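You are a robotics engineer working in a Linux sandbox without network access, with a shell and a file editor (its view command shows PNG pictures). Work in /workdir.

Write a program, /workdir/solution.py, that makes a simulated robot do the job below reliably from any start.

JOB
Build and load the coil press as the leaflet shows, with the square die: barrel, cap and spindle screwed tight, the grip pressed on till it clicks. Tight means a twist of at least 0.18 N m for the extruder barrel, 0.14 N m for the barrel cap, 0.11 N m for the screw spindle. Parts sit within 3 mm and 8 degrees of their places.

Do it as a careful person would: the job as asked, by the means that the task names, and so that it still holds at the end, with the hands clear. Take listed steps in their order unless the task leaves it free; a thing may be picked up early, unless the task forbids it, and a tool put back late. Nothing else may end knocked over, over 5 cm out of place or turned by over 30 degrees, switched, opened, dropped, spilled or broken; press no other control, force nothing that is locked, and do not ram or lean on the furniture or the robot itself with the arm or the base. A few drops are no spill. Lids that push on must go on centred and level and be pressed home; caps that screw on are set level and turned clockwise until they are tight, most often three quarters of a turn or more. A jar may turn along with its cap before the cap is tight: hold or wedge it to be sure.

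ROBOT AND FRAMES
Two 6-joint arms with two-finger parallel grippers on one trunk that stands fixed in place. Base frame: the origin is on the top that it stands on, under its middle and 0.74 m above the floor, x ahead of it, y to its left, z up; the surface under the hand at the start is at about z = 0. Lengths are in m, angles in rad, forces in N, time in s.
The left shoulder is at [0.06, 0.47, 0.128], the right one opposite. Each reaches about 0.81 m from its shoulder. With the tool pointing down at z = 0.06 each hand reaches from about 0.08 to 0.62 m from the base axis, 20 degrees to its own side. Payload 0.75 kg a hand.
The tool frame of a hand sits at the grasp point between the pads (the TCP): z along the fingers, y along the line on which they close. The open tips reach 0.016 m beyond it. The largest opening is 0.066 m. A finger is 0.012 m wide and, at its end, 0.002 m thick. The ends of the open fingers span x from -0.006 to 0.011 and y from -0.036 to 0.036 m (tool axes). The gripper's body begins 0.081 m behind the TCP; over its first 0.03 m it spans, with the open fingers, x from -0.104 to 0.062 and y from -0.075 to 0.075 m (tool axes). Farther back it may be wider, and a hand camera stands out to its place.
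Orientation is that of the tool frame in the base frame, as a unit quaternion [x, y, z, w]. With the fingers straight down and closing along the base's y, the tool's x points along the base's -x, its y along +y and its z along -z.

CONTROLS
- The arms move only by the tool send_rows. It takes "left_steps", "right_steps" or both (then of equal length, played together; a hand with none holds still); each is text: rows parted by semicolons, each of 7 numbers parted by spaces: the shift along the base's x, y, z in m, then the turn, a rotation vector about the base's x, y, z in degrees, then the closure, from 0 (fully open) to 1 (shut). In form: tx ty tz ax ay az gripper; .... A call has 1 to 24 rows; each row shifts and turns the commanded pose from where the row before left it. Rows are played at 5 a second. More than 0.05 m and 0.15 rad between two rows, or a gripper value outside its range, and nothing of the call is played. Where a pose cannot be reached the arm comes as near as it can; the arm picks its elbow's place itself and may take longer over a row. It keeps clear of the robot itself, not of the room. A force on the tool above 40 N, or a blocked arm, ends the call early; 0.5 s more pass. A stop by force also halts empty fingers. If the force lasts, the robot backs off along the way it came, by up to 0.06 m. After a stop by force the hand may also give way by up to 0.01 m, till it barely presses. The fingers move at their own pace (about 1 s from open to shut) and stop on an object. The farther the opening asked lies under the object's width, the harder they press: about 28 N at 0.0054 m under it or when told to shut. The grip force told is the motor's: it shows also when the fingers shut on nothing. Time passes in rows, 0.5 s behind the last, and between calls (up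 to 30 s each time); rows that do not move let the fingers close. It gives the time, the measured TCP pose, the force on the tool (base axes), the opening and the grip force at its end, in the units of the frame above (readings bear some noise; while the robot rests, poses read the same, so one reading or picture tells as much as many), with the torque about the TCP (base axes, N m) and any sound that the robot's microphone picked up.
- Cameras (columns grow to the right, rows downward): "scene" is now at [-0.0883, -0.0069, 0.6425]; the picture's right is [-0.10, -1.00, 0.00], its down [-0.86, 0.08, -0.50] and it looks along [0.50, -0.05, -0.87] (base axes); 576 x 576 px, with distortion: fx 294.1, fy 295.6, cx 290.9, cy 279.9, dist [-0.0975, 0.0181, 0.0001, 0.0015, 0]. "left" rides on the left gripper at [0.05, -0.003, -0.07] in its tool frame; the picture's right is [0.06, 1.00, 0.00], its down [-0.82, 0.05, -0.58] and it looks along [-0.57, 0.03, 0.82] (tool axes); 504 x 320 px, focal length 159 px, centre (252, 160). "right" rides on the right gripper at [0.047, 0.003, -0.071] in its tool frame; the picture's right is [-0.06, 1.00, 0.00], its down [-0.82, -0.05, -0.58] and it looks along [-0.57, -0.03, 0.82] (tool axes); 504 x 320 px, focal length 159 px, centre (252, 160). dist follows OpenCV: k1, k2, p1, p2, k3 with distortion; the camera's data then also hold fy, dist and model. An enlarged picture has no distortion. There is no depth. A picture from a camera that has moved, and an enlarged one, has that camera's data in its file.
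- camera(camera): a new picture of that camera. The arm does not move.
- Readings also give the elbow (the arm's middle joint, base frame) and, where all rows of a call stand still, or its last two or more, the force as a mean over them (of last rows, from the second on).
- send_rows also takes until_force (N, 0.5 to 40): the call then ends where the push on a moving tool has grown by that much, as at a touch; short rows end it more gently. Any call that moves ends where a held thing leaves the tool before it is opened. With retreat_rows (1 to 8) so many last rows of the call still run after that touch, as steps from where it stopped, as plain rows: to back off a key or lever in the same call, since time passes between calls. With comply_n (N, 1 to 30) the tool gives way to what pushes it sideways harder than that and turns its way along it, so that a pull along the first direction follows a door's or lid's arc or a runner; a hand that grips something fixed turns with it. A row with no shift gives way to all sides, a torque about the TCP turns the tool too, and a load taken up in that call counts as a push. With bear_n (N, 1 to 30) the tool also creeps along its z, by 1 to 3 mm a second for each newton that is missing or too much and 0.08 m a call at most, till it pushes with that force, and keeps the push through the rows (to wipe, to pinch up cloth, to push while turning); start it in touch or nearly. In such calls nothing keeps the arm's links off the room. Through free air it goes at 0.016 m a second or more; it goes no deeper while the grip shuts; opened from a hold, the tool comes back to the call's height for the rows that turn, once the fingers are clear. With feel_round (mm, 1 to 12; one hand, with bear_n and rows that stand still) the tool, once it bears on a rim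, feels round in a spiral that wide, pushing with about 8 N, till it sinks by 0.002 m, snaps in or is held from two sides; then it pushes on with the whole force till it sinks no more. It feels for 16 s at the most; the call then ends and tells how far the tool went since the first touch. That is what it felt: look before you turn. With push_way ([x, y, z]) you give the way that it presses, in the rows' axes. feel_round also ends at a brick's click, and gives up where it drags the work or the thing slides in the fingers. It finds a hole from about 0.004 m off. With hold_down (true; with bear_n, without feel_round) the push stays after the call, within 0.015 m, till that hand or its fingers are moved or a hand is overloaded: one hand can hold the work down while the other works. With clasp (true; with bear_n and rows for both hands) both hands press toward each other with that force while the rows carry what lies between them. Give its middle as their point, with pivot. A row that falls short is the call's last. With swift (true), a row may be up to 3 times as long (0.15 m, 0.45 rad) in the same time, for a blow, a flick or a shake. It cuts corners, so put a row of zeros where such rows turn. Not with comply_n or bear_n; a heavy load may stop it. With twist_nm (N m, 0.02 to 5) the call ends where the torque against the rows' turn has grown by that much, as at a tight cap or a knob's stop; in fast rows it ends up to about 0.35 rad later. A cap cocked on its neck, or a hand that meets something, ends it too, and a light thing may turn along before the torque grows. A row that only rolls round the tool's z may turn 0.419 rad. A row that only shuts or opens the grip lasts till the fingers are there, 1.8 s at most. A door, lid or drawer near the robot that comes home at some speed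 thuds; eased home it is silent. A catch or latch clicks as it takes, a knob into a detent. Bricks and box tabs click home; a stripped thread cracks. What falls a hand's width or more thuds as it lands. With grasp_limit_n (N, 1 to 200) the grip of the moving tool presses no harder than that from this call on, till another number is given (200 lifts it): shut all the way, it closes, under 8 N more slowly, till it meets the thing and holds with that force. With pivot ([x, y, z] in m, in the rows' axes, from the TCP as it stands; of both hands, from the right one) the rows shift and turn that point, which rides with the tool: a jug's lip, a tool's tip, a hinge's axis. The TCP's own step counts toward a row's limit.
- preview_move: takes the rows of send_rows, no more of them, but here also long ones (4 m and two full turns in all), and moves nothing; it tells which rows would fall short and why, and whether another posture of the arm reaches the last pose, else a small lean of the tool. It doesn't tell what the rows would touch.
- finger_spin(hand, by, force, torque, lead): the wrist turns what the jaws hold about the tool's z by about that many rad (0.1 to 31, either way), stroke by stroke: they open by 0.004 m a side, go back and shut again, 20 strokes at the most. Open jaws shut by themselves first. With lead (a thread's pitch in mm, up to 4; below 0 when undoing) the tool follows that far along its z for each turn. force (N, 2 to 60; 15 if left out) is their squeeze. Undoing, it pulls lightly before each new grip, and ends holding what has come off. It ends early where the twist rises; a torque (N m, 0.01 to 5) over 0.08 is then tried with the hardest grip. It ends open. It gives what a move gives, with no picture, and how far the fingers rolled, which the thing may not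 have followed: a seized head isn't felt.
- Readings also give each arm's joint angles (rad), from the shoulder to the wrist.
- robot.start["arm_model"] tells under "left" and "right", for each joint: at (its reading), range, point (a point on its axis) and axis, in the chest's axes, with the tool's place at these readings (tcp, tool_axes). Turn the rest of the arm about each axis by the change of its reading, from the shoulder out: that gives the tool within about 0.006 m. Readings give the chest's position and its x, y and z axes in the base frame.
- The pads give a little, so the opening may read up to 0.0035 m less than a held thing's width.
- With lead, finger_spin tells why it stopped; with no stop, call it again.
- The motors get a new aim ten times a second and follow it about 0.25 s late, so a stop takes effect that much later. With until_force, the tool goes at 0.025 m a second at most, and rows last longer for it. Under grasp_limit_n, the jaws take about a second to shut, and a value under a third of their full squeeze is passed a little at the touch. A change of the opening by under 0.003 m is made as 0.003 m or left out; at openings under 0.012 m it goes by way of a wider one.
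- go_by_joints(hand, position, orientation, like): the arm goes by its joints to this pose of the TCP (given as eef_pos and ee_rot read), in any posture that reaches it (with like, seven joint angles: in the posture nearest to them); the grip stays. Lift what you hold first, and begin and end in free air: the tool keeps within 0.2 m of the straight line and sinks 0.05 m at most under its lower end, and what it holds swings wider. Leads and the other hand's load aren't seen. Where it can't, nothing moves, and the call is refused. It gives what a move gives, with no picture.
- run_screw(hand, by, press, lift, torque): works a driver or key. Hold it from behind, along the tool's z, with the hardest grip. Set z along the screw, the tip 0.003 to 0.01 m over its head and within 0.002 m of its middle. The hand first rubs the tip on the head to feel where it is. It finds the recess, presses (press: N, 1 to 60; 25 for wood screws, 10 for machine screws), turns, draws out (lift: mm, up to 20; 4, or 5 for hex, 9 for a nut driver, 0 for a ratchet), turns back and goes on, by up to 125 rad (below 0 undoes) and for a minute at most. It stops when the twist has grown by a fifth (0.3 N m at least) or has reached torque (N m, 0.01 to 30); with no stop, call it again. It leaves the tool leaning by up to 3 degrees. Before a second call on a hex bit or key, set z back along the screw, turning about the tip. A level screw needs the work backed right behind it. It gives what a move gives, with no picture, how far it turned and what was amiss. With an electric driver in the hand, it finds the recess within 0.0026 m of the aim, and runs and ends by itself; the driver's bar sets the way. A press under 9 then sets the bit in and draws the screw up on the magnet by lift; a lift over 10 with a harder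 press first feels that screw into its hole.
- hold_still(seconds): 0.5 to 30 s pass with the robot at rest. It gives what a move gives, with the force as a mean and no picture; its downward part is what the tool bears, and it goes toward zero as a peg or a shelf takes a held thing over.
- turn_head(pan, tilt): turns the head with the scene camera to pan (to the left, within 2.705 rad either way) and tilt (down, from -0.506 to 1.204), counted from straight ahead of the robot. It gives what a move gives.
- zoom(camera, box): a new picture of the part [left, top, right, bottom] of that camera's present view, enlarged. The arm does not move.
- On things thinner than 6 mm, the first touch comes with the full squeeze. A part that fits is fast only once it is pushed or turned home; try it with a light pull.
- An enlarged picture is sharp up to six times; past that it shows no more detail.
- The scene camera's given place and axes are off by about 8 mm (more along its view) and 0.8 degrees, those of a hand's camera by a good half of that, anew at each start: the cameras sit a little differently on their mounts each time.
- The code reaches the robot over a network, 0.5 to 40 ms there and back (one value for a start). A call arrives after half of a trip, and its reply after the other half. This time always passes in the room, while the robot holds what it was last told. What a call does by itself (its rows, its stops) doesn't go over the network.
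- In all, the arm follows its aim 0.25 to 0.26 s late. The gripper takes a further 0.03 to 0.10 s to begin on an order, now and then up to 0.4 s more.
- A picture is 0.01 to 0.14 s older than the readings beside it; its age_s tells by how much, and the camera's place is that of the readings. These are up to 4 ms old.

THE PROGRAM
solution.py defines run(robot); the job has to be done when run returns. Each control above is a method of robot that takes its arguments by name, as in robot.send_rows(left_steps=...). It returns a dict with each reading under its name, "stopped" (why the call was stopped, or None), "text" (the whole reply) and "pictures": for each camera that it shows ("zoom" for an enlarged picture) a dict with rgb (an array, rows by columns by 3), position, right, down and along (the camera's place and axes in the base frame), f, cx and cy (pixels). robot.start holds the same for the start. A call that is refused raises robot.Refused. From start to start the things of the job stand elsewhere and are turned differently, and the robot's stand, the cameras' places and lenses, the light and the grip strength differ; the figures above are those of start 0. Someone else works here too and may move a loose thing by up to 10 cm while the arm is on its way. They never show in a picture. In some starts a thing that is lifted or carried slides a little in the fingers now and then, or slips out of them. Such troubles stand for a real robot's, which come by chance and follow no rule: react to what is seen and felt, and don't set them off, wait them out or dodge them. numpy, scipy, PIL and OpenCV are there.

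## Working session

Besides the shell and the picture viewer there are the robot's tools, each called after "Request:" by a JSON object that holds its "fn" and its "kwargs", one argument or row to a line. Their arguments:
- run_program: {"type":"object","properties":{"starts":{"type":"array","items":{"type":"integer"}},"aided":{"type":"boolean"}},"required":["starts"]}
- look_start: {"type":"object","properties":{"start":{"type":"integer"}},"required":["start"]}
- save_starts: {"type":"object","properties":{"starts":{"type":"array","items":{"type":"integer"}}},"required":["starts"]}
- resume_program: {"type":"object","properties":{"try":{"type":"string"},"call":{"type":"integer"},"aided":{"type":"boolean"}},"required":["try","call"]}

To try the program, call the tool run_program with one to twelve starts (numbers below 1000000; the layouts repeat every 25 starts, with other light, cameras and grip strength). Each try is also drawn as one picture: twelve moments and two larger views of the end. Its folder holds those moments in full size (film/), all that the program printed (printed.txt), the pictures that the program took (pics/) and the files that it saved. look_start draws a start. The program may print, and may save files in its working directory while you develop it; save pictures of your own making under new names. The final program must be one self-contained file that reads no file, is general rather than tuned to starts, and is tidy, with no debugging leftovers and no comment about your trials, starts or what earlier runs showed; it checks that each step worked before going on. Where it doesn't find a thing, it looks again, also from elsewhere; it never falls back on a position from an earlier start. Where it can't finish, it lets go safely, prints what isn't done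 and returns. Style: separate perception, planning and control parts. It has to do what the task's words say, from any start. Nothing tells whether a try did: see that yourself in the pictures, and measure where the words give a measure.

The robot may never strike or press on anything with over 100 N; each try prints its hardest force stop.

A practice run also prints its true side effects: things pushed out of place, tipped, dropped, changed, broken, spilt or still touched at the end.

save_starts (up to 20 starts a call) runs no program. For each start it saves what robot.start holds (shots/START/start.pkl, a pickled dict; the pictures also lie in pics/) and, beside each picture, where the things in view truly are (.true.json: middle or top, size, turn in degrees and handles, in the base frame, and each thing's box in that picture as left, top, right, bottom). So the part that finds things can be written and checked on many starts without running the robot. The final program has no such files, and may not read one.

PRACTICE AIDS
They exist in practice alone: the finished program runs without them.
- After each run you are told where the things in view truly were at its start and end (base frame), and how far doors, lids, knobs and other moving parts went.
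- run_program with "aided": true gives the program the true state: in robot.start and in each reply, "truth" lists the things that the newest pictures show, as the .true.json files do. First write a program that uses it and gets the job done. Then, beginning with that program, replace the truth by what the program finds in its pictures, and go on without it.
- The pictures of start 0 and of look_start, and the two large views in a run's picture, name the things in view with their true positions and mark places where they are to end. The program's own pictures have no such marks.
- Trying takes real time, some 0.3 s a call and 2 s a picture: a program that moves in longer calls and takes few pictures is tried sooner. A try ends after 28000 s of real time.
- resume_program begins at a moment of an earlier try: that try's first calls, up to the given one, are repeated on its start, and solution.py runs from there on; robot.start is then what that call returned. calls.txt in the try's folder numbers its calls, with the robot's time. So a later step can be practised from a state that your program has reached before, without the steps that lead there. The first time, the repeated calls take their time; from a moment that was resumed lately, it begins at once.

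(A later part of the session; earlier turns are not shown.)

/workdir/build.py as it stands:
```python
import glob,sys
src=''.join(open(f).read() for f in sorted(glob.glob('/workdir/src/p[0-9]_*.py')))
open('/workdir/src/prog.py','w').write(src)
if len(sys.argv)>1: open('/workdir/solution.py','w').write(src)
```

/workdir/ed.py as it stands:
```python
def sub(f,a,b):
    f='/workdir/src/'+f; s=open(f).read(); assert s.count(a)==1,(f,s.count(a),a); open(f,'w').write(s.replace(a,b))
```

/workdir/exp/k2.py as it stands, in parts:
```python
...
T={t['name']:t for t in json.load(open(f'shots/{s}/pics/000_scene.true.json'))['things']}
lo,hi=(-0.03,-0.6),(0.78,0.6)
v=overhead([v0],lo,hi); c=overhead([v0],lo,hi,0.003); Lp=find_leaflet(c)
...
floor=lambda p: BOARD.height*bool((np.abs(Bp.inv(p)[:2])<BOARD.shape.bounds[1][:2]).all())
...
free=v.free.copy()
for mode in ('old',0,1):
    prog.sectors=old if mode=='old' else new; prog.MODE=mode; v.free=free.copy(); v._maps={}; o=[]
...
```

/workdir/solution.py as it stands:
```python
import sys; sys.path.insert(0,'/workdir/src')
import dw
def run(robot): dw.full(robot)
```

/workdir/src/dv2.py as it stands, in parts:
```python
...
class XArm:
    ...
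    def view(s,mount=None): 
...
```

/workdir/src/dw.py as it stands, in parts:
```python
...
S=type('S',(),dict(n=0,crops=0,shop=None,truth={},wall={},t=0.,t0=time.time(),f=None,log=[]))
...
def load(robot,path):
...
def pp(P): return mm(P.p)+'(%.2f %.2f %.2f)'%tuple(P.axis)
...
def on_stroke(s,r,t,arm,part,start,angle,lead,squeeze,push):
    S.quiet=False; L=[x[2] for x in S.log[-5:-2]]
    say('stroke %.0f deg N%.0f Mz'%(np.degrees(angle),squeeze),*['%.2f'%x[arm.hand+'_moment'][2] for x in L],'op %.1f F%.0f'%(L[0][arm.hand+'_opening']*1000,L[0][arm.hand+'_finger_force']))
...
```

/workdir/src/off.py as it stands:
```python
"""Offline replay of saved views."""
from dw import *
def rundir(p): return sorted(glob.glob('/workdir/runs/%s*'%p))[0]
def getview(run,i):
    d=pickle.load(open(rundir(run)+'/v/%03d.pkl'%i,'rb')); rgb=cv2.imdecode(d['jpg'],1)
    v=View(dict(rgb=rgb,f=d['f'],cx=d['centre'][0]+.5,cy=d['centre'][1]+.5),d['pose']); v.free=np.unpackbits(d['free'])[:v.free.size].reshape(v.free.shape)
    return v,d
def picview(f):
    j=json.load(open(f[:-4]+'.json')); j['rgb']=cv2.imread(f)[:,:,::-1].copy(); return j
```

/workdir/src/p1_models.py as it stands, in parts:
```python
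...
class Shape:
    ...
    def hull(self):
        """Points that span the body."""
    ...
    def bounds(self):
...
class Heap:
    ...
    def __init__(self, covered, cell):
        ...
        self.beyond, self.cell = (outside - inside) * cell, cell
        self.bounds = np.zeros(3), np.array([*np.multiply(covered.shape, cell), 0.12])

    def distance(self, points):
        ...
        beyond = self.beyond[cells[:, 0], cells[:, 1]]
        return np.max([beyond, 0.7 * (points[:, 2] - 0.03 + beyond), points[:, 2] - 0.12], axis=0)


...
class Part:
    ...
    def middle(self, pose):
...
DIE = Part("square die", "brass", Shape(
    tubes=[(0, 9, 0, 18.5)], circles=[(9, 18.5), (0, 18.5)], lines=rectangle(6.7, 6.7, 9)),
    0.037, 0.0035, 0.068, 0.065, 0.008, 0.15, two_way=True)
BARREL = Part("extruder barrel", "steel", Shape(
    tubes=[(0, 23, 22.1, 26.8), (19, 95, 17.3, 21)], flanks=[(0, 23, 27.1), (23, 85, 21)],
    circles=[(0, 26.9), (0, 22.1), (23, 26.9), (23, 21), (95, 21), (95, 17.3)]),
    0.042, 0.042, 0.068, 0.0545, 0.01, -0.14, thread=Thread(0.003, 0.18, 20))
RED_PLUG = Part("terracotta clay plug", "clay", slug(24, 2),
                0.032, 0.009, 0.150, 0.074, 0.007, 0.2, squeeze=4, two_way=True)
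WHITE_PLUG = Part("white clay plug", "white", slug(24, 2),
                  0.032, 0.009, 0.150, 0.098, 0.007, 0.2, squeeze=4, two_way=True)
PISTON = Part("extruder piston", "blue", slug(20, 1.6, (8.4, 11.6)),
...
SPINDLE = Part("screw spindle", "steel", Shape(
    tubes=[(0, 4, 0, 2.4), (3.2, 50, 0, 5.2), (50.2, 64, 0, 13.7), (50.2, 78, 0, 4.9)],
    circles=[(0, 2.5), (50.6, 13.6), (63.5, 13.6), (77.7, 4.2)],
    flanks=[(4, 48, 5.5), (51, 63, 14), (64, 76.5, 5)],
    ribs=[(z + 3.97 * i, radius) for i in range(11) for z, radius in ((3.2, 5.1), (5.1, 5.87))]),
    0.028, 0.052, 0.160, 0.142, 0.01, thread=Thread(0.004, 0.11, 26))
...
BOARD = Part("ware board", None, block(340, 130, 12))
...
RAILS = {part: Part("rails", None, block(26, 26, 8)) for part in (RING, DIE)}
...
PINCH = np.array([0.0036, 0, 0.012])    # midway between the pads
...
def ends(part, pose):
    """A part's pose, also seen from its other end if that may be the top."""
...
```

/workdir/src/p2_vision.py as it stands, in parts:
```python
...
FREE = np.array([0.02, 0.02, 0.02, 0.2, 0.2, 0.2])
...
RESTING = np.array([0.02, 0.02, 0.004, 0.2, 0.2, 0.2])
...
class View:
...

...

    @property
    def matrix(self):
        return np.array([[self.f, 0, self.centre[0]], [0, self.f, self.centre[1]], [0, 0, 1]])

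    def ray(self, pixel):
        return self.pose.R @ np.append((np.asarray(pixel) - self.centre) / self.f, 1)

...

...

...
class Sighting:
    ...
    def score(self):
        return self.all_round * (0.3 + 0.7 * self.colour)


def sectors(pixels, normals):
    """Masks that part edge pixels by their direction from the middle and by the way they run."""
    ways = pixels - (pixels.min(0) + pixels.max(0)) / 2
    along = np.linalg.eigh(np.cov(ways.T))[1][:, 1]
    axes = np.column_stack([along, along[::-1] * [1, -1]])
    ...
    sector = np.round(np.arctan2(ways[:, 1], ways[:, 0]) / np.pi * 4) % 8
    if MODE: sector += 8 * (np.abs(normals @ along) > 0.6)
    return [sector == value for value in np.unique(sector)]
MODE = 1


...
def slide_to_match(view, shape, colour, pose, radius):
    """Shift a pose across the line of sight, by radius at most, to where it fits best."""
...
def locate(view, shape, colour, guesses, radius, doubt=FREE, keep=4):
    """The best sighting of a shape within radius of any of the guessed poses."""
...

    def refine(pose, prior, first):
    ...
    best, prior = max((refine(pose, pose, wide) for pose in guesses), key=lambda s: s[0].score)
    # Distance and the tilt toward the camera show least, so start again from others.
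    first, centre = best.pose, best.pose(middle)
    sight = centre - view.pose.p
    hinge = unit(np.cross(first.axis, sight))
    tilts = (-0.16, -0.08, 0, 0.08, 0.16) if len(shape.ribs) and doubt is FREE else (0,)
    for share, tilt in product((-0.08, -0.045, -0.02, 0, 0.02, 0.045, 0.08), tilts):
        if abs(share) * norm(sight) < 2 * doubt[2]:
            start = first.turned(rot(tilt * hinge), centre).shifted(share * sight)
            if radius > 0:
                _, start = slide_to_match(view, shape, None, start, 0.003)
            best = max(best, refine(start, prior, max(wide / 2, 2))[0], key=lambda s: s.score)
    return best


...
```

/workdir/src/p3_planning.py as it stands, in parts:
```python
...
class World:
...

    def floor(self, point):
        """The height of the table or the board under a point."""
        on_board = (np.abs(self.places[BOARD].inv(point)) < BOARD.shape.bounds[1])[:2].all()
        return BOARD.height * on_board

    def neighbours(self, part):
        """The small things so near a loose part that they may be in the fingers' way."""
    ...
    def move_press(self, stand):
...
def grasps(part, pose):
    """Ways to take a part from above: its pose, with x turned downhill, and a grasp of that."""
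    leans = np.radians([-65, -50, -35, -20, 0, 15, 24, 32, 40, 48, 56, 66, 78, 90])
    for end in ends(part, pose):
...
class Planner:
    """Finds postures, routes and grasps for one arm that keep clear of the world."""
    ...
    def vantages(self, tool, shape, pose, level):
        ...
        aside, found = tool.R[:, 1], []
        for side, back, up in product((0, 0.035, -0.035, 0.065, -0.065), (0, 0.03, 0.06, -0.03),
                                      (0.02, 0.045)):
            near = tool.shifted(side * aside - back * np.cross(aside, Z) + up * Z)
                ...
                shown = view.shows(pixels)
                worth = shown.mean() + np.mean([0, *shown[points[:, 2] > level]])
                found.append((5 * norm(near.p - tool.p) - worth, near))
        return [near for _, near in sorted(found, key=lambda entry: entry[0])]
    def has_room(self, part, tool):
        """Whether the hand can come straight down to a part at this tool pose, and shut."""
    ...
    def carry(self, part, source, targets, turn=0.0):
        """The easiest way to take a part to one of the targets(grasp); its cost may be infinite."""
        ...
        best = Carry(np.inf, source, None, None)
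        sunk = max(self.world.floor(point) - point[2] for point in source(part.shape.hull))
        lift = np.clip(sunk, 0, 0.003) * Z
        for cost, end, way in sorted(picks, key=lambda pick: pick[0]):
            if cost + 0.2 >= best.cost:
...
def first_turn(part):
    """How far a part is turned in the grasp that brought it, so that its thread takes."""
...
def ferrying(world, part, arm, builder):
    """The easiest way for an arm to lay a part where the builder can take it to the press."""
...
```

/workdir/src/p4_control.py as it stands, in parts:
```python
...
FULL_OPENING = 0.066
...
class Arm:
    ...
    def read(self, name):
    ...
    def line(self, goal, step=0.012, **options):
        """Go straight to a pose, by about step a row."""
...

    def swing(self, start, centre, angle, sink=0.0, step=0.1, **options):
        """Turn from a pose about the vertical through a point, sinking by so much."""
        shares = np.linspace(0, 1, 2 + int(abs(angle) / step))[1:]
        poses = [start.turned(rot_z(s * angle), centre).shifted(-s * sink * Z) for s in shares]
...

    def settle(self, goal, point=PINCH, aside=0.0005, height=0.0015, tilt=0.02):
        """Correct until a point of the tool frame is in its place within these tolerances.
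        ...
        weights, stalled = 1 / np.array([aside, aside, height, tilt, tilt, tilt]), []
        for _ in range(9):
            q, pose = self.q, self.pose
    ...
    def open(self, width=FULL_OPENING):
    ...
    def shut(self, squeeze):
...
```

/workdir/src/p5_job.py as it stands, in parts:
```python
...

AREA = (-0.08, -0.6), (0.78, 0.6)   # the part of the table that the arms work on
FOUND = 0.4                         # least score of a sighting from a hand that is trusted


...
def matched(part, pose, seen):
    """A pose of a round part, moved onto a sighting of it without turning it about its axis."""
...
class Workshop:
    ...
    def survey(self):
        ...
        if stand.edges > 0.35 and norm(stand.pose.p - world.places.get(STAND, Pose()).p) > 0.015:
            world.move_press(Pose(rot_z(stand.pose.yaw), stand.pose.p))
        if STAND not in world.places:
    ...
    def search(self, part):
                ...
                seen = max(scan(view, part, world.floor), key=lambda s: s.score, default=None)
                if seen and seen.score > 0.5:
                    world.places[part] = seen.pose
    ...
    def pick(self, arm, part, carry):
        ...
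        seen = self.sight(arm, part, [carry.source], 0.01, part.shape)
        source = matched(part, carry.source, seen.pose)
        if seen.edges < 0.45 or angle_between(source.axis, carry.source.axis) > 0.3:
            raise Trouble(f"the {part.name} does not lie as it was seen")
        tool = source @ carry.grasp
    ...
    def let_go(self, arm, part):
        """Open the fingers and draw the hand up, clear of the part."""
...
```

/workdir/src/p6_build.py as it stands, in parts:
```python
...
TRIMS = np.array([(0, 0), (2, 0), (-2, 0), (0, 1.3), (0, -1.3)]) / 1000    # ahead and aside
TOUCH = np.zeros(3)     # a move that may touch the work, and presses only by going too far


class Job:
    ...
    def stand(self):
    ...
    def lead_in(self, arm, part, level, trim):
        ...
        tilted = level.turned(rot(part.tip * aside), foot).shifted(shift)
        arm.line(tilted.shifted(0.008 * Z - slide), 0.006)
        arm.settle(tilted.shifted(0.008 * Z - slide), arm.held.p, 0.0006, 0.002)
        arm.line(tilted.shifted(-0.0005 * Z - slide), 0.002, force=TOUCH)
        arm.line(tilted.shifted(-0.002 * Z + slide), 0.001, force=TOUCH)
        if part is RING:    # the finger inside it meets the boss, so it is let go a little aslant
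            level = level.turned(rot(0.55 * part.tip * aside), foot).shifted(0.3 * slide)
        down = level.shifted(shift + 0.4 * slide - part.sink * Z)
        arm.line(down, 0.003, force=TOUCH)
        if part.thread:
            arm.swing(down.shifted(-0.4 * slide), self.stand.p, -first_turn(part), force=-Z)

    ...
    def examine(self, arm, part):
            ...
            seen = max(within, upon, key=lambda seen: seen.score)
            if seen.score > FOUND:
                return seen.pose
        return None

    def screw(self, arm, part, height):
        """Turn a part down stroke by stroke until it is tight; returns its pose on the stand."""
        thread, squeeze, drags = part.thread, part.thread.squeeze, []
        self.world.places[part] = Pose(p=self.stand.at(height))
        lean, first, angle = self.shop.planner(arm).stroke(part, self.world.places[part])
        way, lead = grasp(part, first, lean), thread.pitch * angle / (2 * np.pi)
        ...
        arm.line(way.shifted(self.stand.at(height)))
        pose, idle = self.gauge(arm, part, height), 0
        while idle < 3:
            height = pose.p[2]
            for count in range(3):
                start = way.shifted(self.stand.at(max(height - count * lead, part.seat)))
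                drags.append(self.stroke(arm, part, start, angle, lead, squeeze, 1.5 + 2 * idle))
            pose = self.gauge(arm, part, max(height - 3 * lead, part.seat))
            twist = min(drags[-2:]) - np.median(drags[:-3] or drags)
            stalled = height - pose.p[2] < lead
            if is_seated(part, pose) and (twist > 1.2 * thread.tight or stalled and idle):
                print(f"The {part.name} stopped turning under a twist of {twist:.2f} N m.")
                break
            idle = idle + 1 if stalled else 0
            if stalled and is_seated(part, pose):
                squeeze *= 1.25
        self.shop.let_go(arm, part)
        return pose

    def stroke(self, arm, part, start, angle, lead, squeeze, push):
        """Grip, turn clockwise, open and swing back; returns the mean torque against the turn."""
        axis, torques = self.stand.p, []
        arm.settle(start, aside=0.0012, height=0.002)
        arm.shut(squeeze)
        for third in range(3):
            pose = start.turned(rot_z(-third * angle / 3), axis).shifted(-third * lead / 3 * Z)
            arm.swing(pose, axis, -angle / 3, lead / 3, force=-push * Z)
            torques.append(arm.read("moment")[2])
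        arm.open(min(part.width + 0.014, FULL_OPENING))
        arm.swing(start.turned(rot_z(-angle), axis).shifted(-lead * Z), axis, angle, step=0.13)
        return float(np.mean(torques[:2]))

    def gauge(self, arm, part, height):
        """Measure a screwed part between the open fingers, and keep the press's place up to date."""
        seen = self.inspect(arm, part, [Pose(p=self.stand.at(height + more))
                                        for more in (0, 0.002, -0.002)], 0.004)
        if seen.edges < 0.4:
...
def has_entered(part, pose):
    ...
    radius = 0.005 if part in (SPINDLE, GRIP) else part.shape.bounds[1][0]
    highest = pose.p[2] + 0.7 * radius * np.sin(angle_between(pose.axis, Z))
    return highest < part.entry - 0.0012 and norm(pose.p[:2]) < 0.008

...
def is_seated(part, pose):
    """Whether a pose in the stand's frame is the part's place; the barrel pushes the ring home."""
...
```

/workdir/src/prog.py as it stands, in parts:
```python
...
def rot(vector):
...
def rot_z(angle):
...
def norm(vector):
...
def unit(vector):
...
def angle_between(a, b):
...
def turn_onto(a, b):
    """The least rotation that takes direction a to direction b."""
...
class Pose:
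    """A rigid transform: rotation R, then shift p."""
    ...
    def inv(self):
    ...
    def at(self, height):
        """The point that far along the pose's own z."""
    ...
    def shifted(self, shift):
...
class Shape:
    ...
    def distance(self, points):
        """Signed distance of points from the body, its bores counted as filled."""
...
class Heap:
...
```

View /workdir/view/a.png

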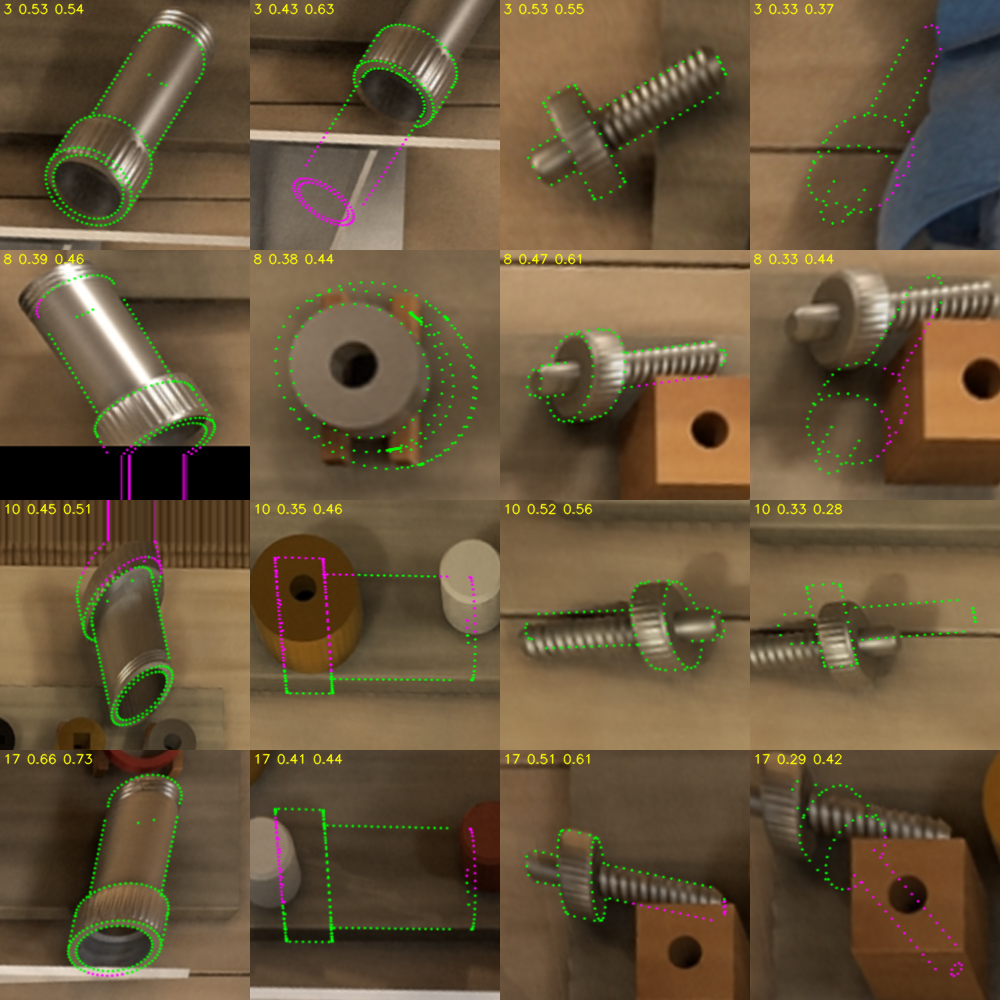

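```bash
cd /workdir && python - <<'EOF'
from ed import sub
f='p2_vision.py'
sub(f,'''    if MODE: sector += 8 * (np.abs(normals @ along) > 0.6)
    return [sector == value for value in np.unique(sector)]
MODE = 1
''','''    sector += 8 * (np.abs(normals @ along) > 0.6)
    return [sector == value for value in np.unique(sector)]
''')
sub(f,'''    # Distance and the tilt toward the camera show least, so start again from others.
    first, centre = best.pose, best.pose(middle)
    sight = centre - view.pose.p
    hinge = unit(np.cross(first.axis, sight))
    tilts = (-0.16, -0.08, 0, 0.08, 0.16) if len(shape.ribs) and doubt is FREE else (0,)
    for share, tilt in product((-0.08, -0.045, -0.02, 0, 0.02, 0.045, 0.08), tilts):
        if abs(share) * norm(sight) < 2 * doubt[2]:
            start = first.turned(rot(tilt * hinge), centre).shifted(share * sight)
            if radius > 0:
                _, start = slide_to_match(view, shape, None, start, 0.003)
            best = max(best, refine(start, prior, max(wide / 2, 2))[0], key=lambda s: s.score)
    return best
''','''    # A fit may stop short in distance, and that of a long shape in its direction: start again.
    shares = [share for share in (-0.08, -0.045, -0.02, 0, 0.02, 0.045, 0.08)
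              if abs(share) * norm(best.pose(middle) - view.pose.p) < 2 * doubt[2]]
    restarts = [product(shares, [0], [0])]
    if np.ptp(shape.hull[:, 2]) > 0.075 and doubt[3] > 0.1:
        restarts = [product([0], [0], (-0.13, -0.08, -0.04, 0.04, 0.08, 0.13)),
                    product(shares, (-0.16, -0.08, 0, 0.08, 0.16), [0])]
    for changes in restarts:
        first, centre = best.pose, best.pose(middle)
        sight = centre - view.pose.p
        for share, tilt, roll in changes:
            turn = rot(tilt * unit(np.cross(first.axis, sight)) + roll * unit(sight))
            start = first.turned(turn, centre).shifted(share * sight)
            if radius > 0 or doubt is RESTING:
                _, start = slide_to_match(view, shape, None, start, 0.005)
            best = max(best, refine(start, prior, max(wide / 2, 2))[0], key=lambda s: s.score)
    return best
''')
f='p3_planning.py'
sub(f,'''    def floor(self, point):
        """The height of the table or the board under a point."""
        on_board = (np.abs(self.places[BOARD].inv(point)) < BOARD.shape.bounds[1])[:2].all()
        return BOARD.height * on_board
''','''    def floor(self, points, margin=0.0):
        """The height of the table or the board under points, the board widened by a margin."""
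        local = np.abs(self.places[BOARD].inv(points))
        return BOARD.height * (local < BOARD.shape.bounds[1] + margin)[..., :2].all(-1)

    def rested(self, part, pose, eye, leeway):
        """A sighted pose, moved along the line of sight until it rests on the floor, within a leeway."""
        points, sight = pose(part.shape.hull), part.middle(pose) - eye
        sunk = (self.floor(points, -0.006) - points[:, 2]).max()
        raised = (points[:, 2] - self.floor(points, 0.006)).min()
        lift = max(sunk - 0.001, 0) - max(raised - leeway - 0.009 * (part in RAILS), 0)
        return pose.shifted(lift * sight / min(sight[2], -0.5 * norm(sight)))
''')
sub(f,"0, 15, 24, 32, 40, 48, 56, 66, 78, 90])","0, 15, 24, 32, 40, 48, 56, 64])")
sub(f,'''        sunk = max(self.world.floor(point) - point[2] for point in source(part.shape.hull))
        lift = np.clip(sunk, 0, 0.003) * Z
''','''        outline = source(part.shape.hull)
        lift = np.clip((self.world.floor(outline) - outline[:, 2]).max(), 0, 0.003) * Z
''')
sub(f,'''        for side, back, up in product((0, 0.035, -0.035, 0.065, -0.065), (0, 0.03, 0.06, -0.03),
                                      (0.02, 0.045)):''','''        for side, back, up in product((0, 0.035, -0.035, 0.065, -0.065), (0, 0.03, 0.06, -0.03),
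                                      (0.02, 0.045, 0.07)):''')
sub(f,'''                worth = shown.mean() + np.mean([0, *shown[points[:, 2] > level]])
''','''                steep = unit(view.pose.p - [*pose.p[:2], level])[2]
                worth = shown.mean() + np.mean([0, *shown[points[:, 2] > level]]) + min(steep, 0.55)
''')
f='p4_control.py'
sub(f,"def settle(self, goal, point=PINCH, aside=0.0005, height=0.0015, tilt=0.02):","def settle(self, goal, point=PINCH, aside=0.0005, height=0.0015, tilt=0.02, tries=8):")
sub(f,"for _ in range(9):","for _ in range(tries):")
f='p5_job.py'
sub(f,"AREA = (-0.08, -0.6)","AREA = (-0.045, -0.6)")
sub(f,"FOUND = 0.4                         # least score of a sighting from a hand that is trusted\n","")
sub(f,"world.move_press(Pose(rot_z(stand.pose.yaw), stand.pose.p))","world.move_press(Pose(rot_z(stand.pose.yaw), [*stand.pose.p[:2], BOARD.height]))")
sub(f,'''            if seen.score > FOUND:
                pose = max(ends(part, seen.pose), key=lambda end: end.axis[2])
                places[part] = matched(part, pose, pose)
                for other in self.world.neighbours(part):
                    seen = self.sight(arm, other, [places[other]], 0.012)
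                    if seen.score > FOUND:
                        places[other] = seen.pose
                return
''','''            if seen.sure:
                pose = max(ends(part, seen.pose), key=lambda end: end.axis[2])
                places[part] = self.world.rested(part, matched(part, pose, pose), arm.eye, 0.002)
                for other in self.world.neighbours(part):
                    seen = self.sight(arm, other, [places[other]], 0.012)
                    if seen.sure:
                        places[other] = seen.pose
                return
''')
sub(f,'''        source = matched(part, carry.source, seen.pose)
        if seen.edges < 0.45 or angle_between(source.axis, carry.source.axis) > 0.3:
            raise''','''        source = self.world.rested(part, matched(part, carry.source, seen.pose), arm.eye, 0.006)
        if not seen.sure or angle_between(source.axis, carry.source.axis) > 0.3:
            del self.world.places[part]
            raise''')
sub(f,"if seen and seen.score > 0.5:","if seen and seen.sure:")
sub('p4_control.py','''    @property
    def opening(self):''','''    @property
    def eye(self):
        return self.pose(self.mount.p)

    @property
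    def opening(self):''')
sub('p2_vision.py','''        return self.all_round * (0.3 + 0.7 * self.colour)
''','''        return self.all_round * (0.3 + 0.7 * self.colour)

    @property
    def sure(self):
        """Whether a sighting from close by can be trusted."""
        return self.edges > 0.52 and self.score > 0.4
''')
f='p6_build.py'
sub(f,"if seen.score > FOUND:","if seen.sure:")
sub(f,'''TOUCH = np.zeros(3)     # a move that may touch the work, and presses only by going too far
''','')
sub(f,'''        arm.line(tilted.shifted(0.008 * Z - slide), 0.006)
        arm.settle(tilted.shifted(0.008 * Z - slide), arm.held.p, 0.0006, 0.002)
        arm.line(tilted.shifted(-0.0005 * Z - slide), 0.002, force=TOUCH)
        arm.line(tilted.shifted(-0.002 * Z + slide), 0.001, force=TOUCH)
''','''        over, push = tilted.shifted(0.01 * Z - slide), -min(0.4 * part.squeeze, 3) * Z
        arm.line(over, 0.006)
        arm.settle(over, arm.held.p, 0.0008, 0.003, 0.03, tries=6)
        arm.line(tilted.shifted(-slide), 0.002, force=push)
        arm.line(tilted.shifted(-0.001 * Z + slide), 0.001, force=push)
''')
sub(f,"arm.line(down, 0.003, force=TOUCH)","arm.line(down, 0.003, force=push / 2)")
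sub(f,"self.stand.p, -first_turn(part), force=-Z)","self.stand.p, -first_turn(part), force=push / 2)")
sub(f,'''    highest = pose.p[2] + 0.7 * radius * np.sin(angle_between(pose.axis, Z))
    return highest < part.entry - 0.0012 and''','''    highest = pose.p[2] + 0.5 * radius * np.sin(angle_between(pose.axis, Z))
    return highest < part.entry - (0.0005 if part is DIE else 0.0015) and''')
s=open('src/p6_build.py').read()
a=s.index("        pose, idle = self.gauge(arm, part, height), 0"); b=s.index("    def gauge(")
s=s[:a]+'''        pose, idle = self.gauge(arm, part, height), 0
        while idle < 3:
            height = pose.p[2]
            count = int(np.clip((height - part.seat) / lead, 2, 4))
            for done in range(count):
                start = way.shifted(self.stand.at(max(height - done * lead, part.seat)))
                drags.append(self.stroke(arm, part, start, angle, lead, squeeze, 1.5 + 2 * idle))
            pose = self.gauge(arm, part, max(height - count * lead, part.seat))
            twist = np.mean(drags[-2:]) - np.median(drags[:5])
            stalled = height - pose.p[2] < 0.3 * count * lead
            if stalled and is_seated(part, pose):
                if twist > 1.15 * thread.tight or idle:
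                    print(f"The {part.name} stopped turning under a twist of {twist:.2f} N m.")
                    break
                squeeze *= 1.2
            idle = idle + 1 if stalled else 0
        self.shop.let_go(arm, part)
        return pose

    def stroke(self, arm, part, start, angle, lead, squeeze, push):
        """Grip, turn clockwise, open and swing back; returns the mean torque against the turn."""
        def turned(share):
            return start.turned(rot_z(-share * angle), axis).shifted(-share * lead * Z)

        axis, torques = self.stand.p, []
        arm.settle(start, aside=0.002, height=0.0025, tilt=0.05, tries=3)
        arm.shut(squeeze)
        for done, share in ((0, 0.6), (0.6, 0.4)):
            arm.swing(turned(done), axis, -share * angle, share * lead, force=-push * Z)
            torques.append(arm.read("moment")[2])
        arm.open(min(part.width + 0.014, FULL_OPENING))
        arm.swing(turned(1), axis, angle)
        return float(np.mean(torques))

'''+s[b:]
open('src/p6_build.py','w').write(s)
sub('p4_control.py',"sink=0.0, step=0.1, **options):","sink=0.0, **options):")
sub('p4_control.py',"2 + int(abs(angle) / step))","2 + int(abs(angle) / 0.125))")
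sub('p1_models.py',"0.150, 0.074, 0.007, 0.2, squeeze=4","0.150, 0.074, 0.007, 0.2, squeeze=5")
sub('p1_models.py',"0.150, 0.098, 0.007, 0.2, squeeze=4","0.150, 0.098, 0.007, 0.2, squeeze=5")
sub('dw.py',"S.log[-5:-2]","S.log[-4:-2]")
EOF
python build.py; sed -i "s/^for mode in ('old',0,1):/for mode in (1,):/; s/(-0.03,-0.6)/(-0.045,-0.6)/" exp/k2.py;  time (for s in 0 3 8 10 15 17; do echo $s; done | xargs -P2 -n1 env OMP_NUM_THREADS=1 python exp/k2.py)
cat > exp/k4.py <<'EOF'
import sys; sys.path.insert(0,'/workdir/src')
from off import *
w=pickle.load(open(rundir('047_start0')+'/ck_7.pkl','rb')); W=w.world; L,R=w.arms; S.f=sys.stdout
for i in (95,96,97,98):
    v,d=getview('047_start0',i); t=time.time(); s=locate(v,SPINDLE.shape,'steel',d['guesses'],d['radius']); P=W.rested(SPINDLE,s.pose,v.pose.p,.002)
    print(pp(s.pose),pp(P),'%.2f %.2f %.1fs'%(s.edges,s.score,time.time()-t)); W.places[SPINDLE]=P
    c=prog.ferrying(W,SPINDLE,L,R)
    pl=Planner(W,L); ok=[(e,g) for e,g in grasps(SPINDLE,P) if pl.has_room(SPINDLE,e@g)]; print(len(ok),len(list(grasps(SPINDLE,P))))
for i in range(28,36):
    v,d=getview('047_start3',i); s=locate(v,BARREL.shape,'steel',d['guesses'],d['radius']); print('%.2f %.2f'%(s.edges,s.score),end=' | ')
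EOF
python exp/k4.py
```

```text
3 1 y plug 0.59/0.25 az1.00 | barrel 0.67/0.43 az0.12 | pindle 0.53/0.34 az-0.04
0 1 y plug 0.50/0.27 az0.04 | barrel 0.75/0.35 az-0.08 | pindle 0.43/0.37 az0.15
10 1 y plug 0.76/0.26 az1.00 | barrel 0.64/0.36 az0.10 | pindle 0.55/0.33 az0.03
8 1 y plug 0.69/0.34 az1.00 | barrel 0.43/0.34 az0.05 | pindle 0.48/0.36 az0.14
17 1 y plug 0.75/0.22 az1.00 | barrel 0.66/0.43 az0.00 | pindle 0.51/0.30 az0.18
15 1 y plug 0.79/0.31 az1.00 | barrel 0.78/0.35 az-0.08 | pindle 0.49/0.31 az0.11
[486.1 264.8 -0.6](-0.86 0.52 0.03) [484.8 265.8 11.0](-0.86 0.52 0.03) 0.63 0.57 0.8s
#0 t0   ferry left 2.3 s cost inf
0 22
[485.9 265.2 1.1](-0.85 0.52 0.06) [484.7 265.7 9.4](-0.85 0.52 0.06) 0.61 0.53 0.9s
#0 t0   ferry left 2.3 s cost inf
0 24
[486.3 264.8 0.5](-0.86 0.52 0.03) [484.9 265.6 10.9](-0.86 0.52 0.03) 0.63 0.55 0.9s
#0 t0   ferry left 2.3 s cost inf
0 22
[487.1 264.7 -0.1](-0.85 0.52 0.01) [485.1 265.6 11.9](-0.85 0.52 0.01) 0.63 0.57 0.9s
#0 t0   ferry left 2.2 s cost inf
0 21
0.43 0.40 | 0.38 0.36 | 0.42 0.41 | 0.44 0.40 | 0.44 0.42 | 0.33 0.32 | 0.42 0.42 | 0.39 0.35 | 
real	1m3.823s
user	2m5.016s
sys	0m1.639s
```

```bash
cd /workdir && cat > exp/k5.py <<'EOF'
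import sys; sys.path.insert(0,'/workdir/src')
from off import *
def why(W,arm,part,P,n=30):
    pl=Planner(W,arm); hand=np.vstack([hand_spheres(approach_width(part)), hand_spheres(part.width)[:16]])
    for e,g in list(grasps(part,P))[:n]:
        t=e@g; sp=arm_spheres(arm.chain,arm.chain.inverse(t),hand); o=[]
        for th,Q in W.places.items():
            if th is not part:
                d=th.shape.distance(Q.inv(sp[:,:3]))-sp[:,3]
                if d.min()<.002: o.append('%s %.0f@%d'%(th.name[-6:],d.min()*1000,d.argmin()))
        z=(sp[:,2]-sp[:,3]); print('lean %.0f'%np.degrees(np.arcsin(-g.R[2,0])),np.round(t.axis,2),'strain %.1f'%arm.chain.strain(t),'z %.0f@%d'%(z.min()*1000,z.argmin()),*o)
if __name__=='__main__':
    w=pickle.load(open(rundir('047_start0')+'/ck_7.pkl','rb')); W=w.world; L,R=w.arms
    ax=unit([-.86,.51,.12]); why(W,L,SPINDLE,Pose(turn_onto(Z,ax),[.4848,.2658,.007]))
EOF
python exp/k5.py
```

```text
lean 32 [ 0.67 -0.4  -0.63] strain 0.8 z -15@56 cloths -51@68
lean 40 [ 0.59 -0.35 -0.73] strain inf z 5@56 cloths -42@68
lean 48 [ 0.5  -0.29 -0.82] strain inf z 8@0 cloths -33@68
lean 56 [ 0.39 -0.23 -0.89] strain 0.9 z 8@1 cloths -27@68
lean 64 [ 0.28 -0.17 -0.94] strain inf z 9@3 cloths -20@68
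lean 32 [ 0.6  -0.52 -0.61] strain 0.4 z -20@56 cloths -63@51
lean 40 [ 0.51 -0.49 -0.71] strain 0.6 z -0@56 cloths -56@51
lean 48 [ 0.4  -0.46 -0.79] strain 0.6 z 1@3 cloths -51@82
lean 56 [ 0.29 -0.42 -0.86] strain 0.4 z 2@3 cloths -47@82
lean 64 [ 0.17 -0.37 -0.91] strain 0.2 z 2@3 cloths -42@68
lean -65 [ 0.39  0.04 -0.92] strain 0.1 z 2@7 cloths -3@14
lean -50 [ 0.57 -0.11 -0.81] strain 0.7 z 1@7 cloths -14@150
lean -35 [ 0.72 -0.25 -0.65] strain 1.0 z 1@7 cloths -32@150
lean -65 [ 0.27 -0.16 -0.95] strain 0.1 z 9@4 cloths -21@150
lean -50 [ 0.47 -0.28 -0.84] strain inf z 8@4 cloths -31@150
lean -35 [ 0.64 -0.38 -0.67] strain 1.1 z 8@5 cloths -48@150
lean -65 [ 0.15 -0.36 -0.92] strain 0.1 z 2@6 cloths -41@150
lean -50 [ 0.37 -0.45 -0.81] strain 0.5 z 1@6 cloths -49@136
lean -35 [ 0.57 -0.51 -0.65] strain 0.6 z 1@6 cloths -59@150
lean 32 [ 0.74 -0.28 -0.61] strain inf z -20@60 cloths -38@68
lean 40 [ 0.68 -0.21 -0.71] strain 0.8 z -0@60 cloths -27@68
lean 48 [ 0.6  -0.13 -0.79] strain inf z 1@2 cloths -16@68
lean 56 [ 0.5  -0.05 -0.86] strain 0.6 z 2@2 cloths -7@43
lean 64 [ 0.4   0.03 -0.91] strain 0.5 z 2@2 cloths -5@19
```

```bash
cd /workdir && python - <<'EOF'
import json,glob
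for s in (0,3,8,10,15,17):
    T=json.load(open(f'shots/{s}/pics/000_scene.true.json'))['things']
    print(s,[(t['name'],t['centre'],t.get('size'),t.get('foot_top_z')) for t in T if 'shirt' in t['name'] or 'towel' in t['name']])
EOF
python - <<'EOF'
from ed import sub
sub('p1_models.py',"np.multiply(covered.shape, cell), 0.12])","np.multiply(covered.shape, cell), 0.065])")
sub('p1_models.py',"return np.max([beyond, 0.7 * (points[:, 2] - 0.03 + beyond), points[:, 2] - 0.12], axis=0)",
"slope = 0.8 * (points[:, 2] - 0.012) + 0.6 * beyond\n        return np.max([beyond + 0.003, slope, points[:, 2] - self.bounds[1][2]], axis=0)")
EOF
python build.py; python exp/k5.py | head -12; python exp/k4.py
```

```text
0 [('teal t-shirt', [0.382, 0.415, 0.035], None, None), ('blue towel', [0.323, -0.541, 0.019], None, None)]
3 [('blue towel', [0.322, -0.541, 0.019], None, None), ('teal t-shirt', [0.382, 0.415, 0.035], None, None)]
8 [('blue towel', [0.377, 0.441, 0.019], None, None), ('teal t-shirt', [0.318, -0.515, 0.035], None, None)]
10 [('teal t-shirt', [0.382, 0.415, 0.035], None, None), ('blue towel', [0.323, -0.541, 0.019], None, None)]
15 [('teal t-shirt', [0.382, 0.415, 0.035], None, None)]
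17 [('blue towel', [0.322, -0.541, 0.019], None, None), ('teal t-shirt', [0.382, 0.415, 0.035], None, None)]
lean 32 [ 0.67 -0.4  -0.63] strain 0.8 z -15@56 cloths -30@68
lean 40 [ 0.59 -0.35 -0.73] strain inf z 5@56 cloths -20@68
lean 48 [ 0.5  -0.29 -0.82] strain inf z 8@0 cloths -10@43
lean 56 [ 0.39 -0.23 -0.89] strain 0.9 z 8@1 cloths -2@11
lean 64 [ 0.28 -0.17 -0.94] strain inf z 9@3 cloths -1@11
lean 32 [ 0.6  -0.52 -0.61] strain 0.4 z -20@56 cloths -44@68
lean 40 [ 0.51 -0.49 -0.71] strain 0.6 z -0@56 cloths -34@51
lean 48 [ 0.4  -0.46 -0.79] strain 0.6 z 1@3 cloths -27@68
lean 56 [ 0.29 -0.42 -0.86] strain 0.4 z 2@3 cloths -21@68
lean 64 [ 0.17 -0.37 -0.91] strain 0.2 z 2@3 cloths -16@68
lean -65 [ 0.39  0.04 -0.92] strain 0.1 z 2@7
lean -50 [ 0.57 -0.11 -0.81] strain 0.7 z 1@7
[486.1 264.8 -0.6](-0.86 0.52 0.03) [484.8 265.8 11.0](-0.86 0.52 0.03) 0.63 0.57 0.8s
#0 t0   ferry left 2.4 s cost inf
0 22
[485.9 265.2 1.1](-0.85 0.52 0.06) [484.7 265.7 9.4](-0.85 0.52 0.06) 0.61 0.53 1.0s
#0 t0   ferry left 2.6 s cost inf
0 24
[486.3 264.8 0.5](-0.86 0.52 0.03) [484.9 265.6 10.9](-0.86 0.52 0.03) 0.63 0.55 0.9s
#0 t0   ferry left 2.3 s cost inf
0 22
[487.1 264.7 -0.1](-0.85 0.52 0.01) [485.1 265.6 11.9](-0.85 0.52 0.01) 0.63 0.57 0.9s
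#0 t0   ferry left 2.2 s cost inf
0 21
0.43 0.40 | 0.38 0.36 | 0.42 0.41 | 0.44 0.40 | 0.44 0.42 | 0.33 0.32 | 0.42 0.42 | 0.39 0.35 | 
```

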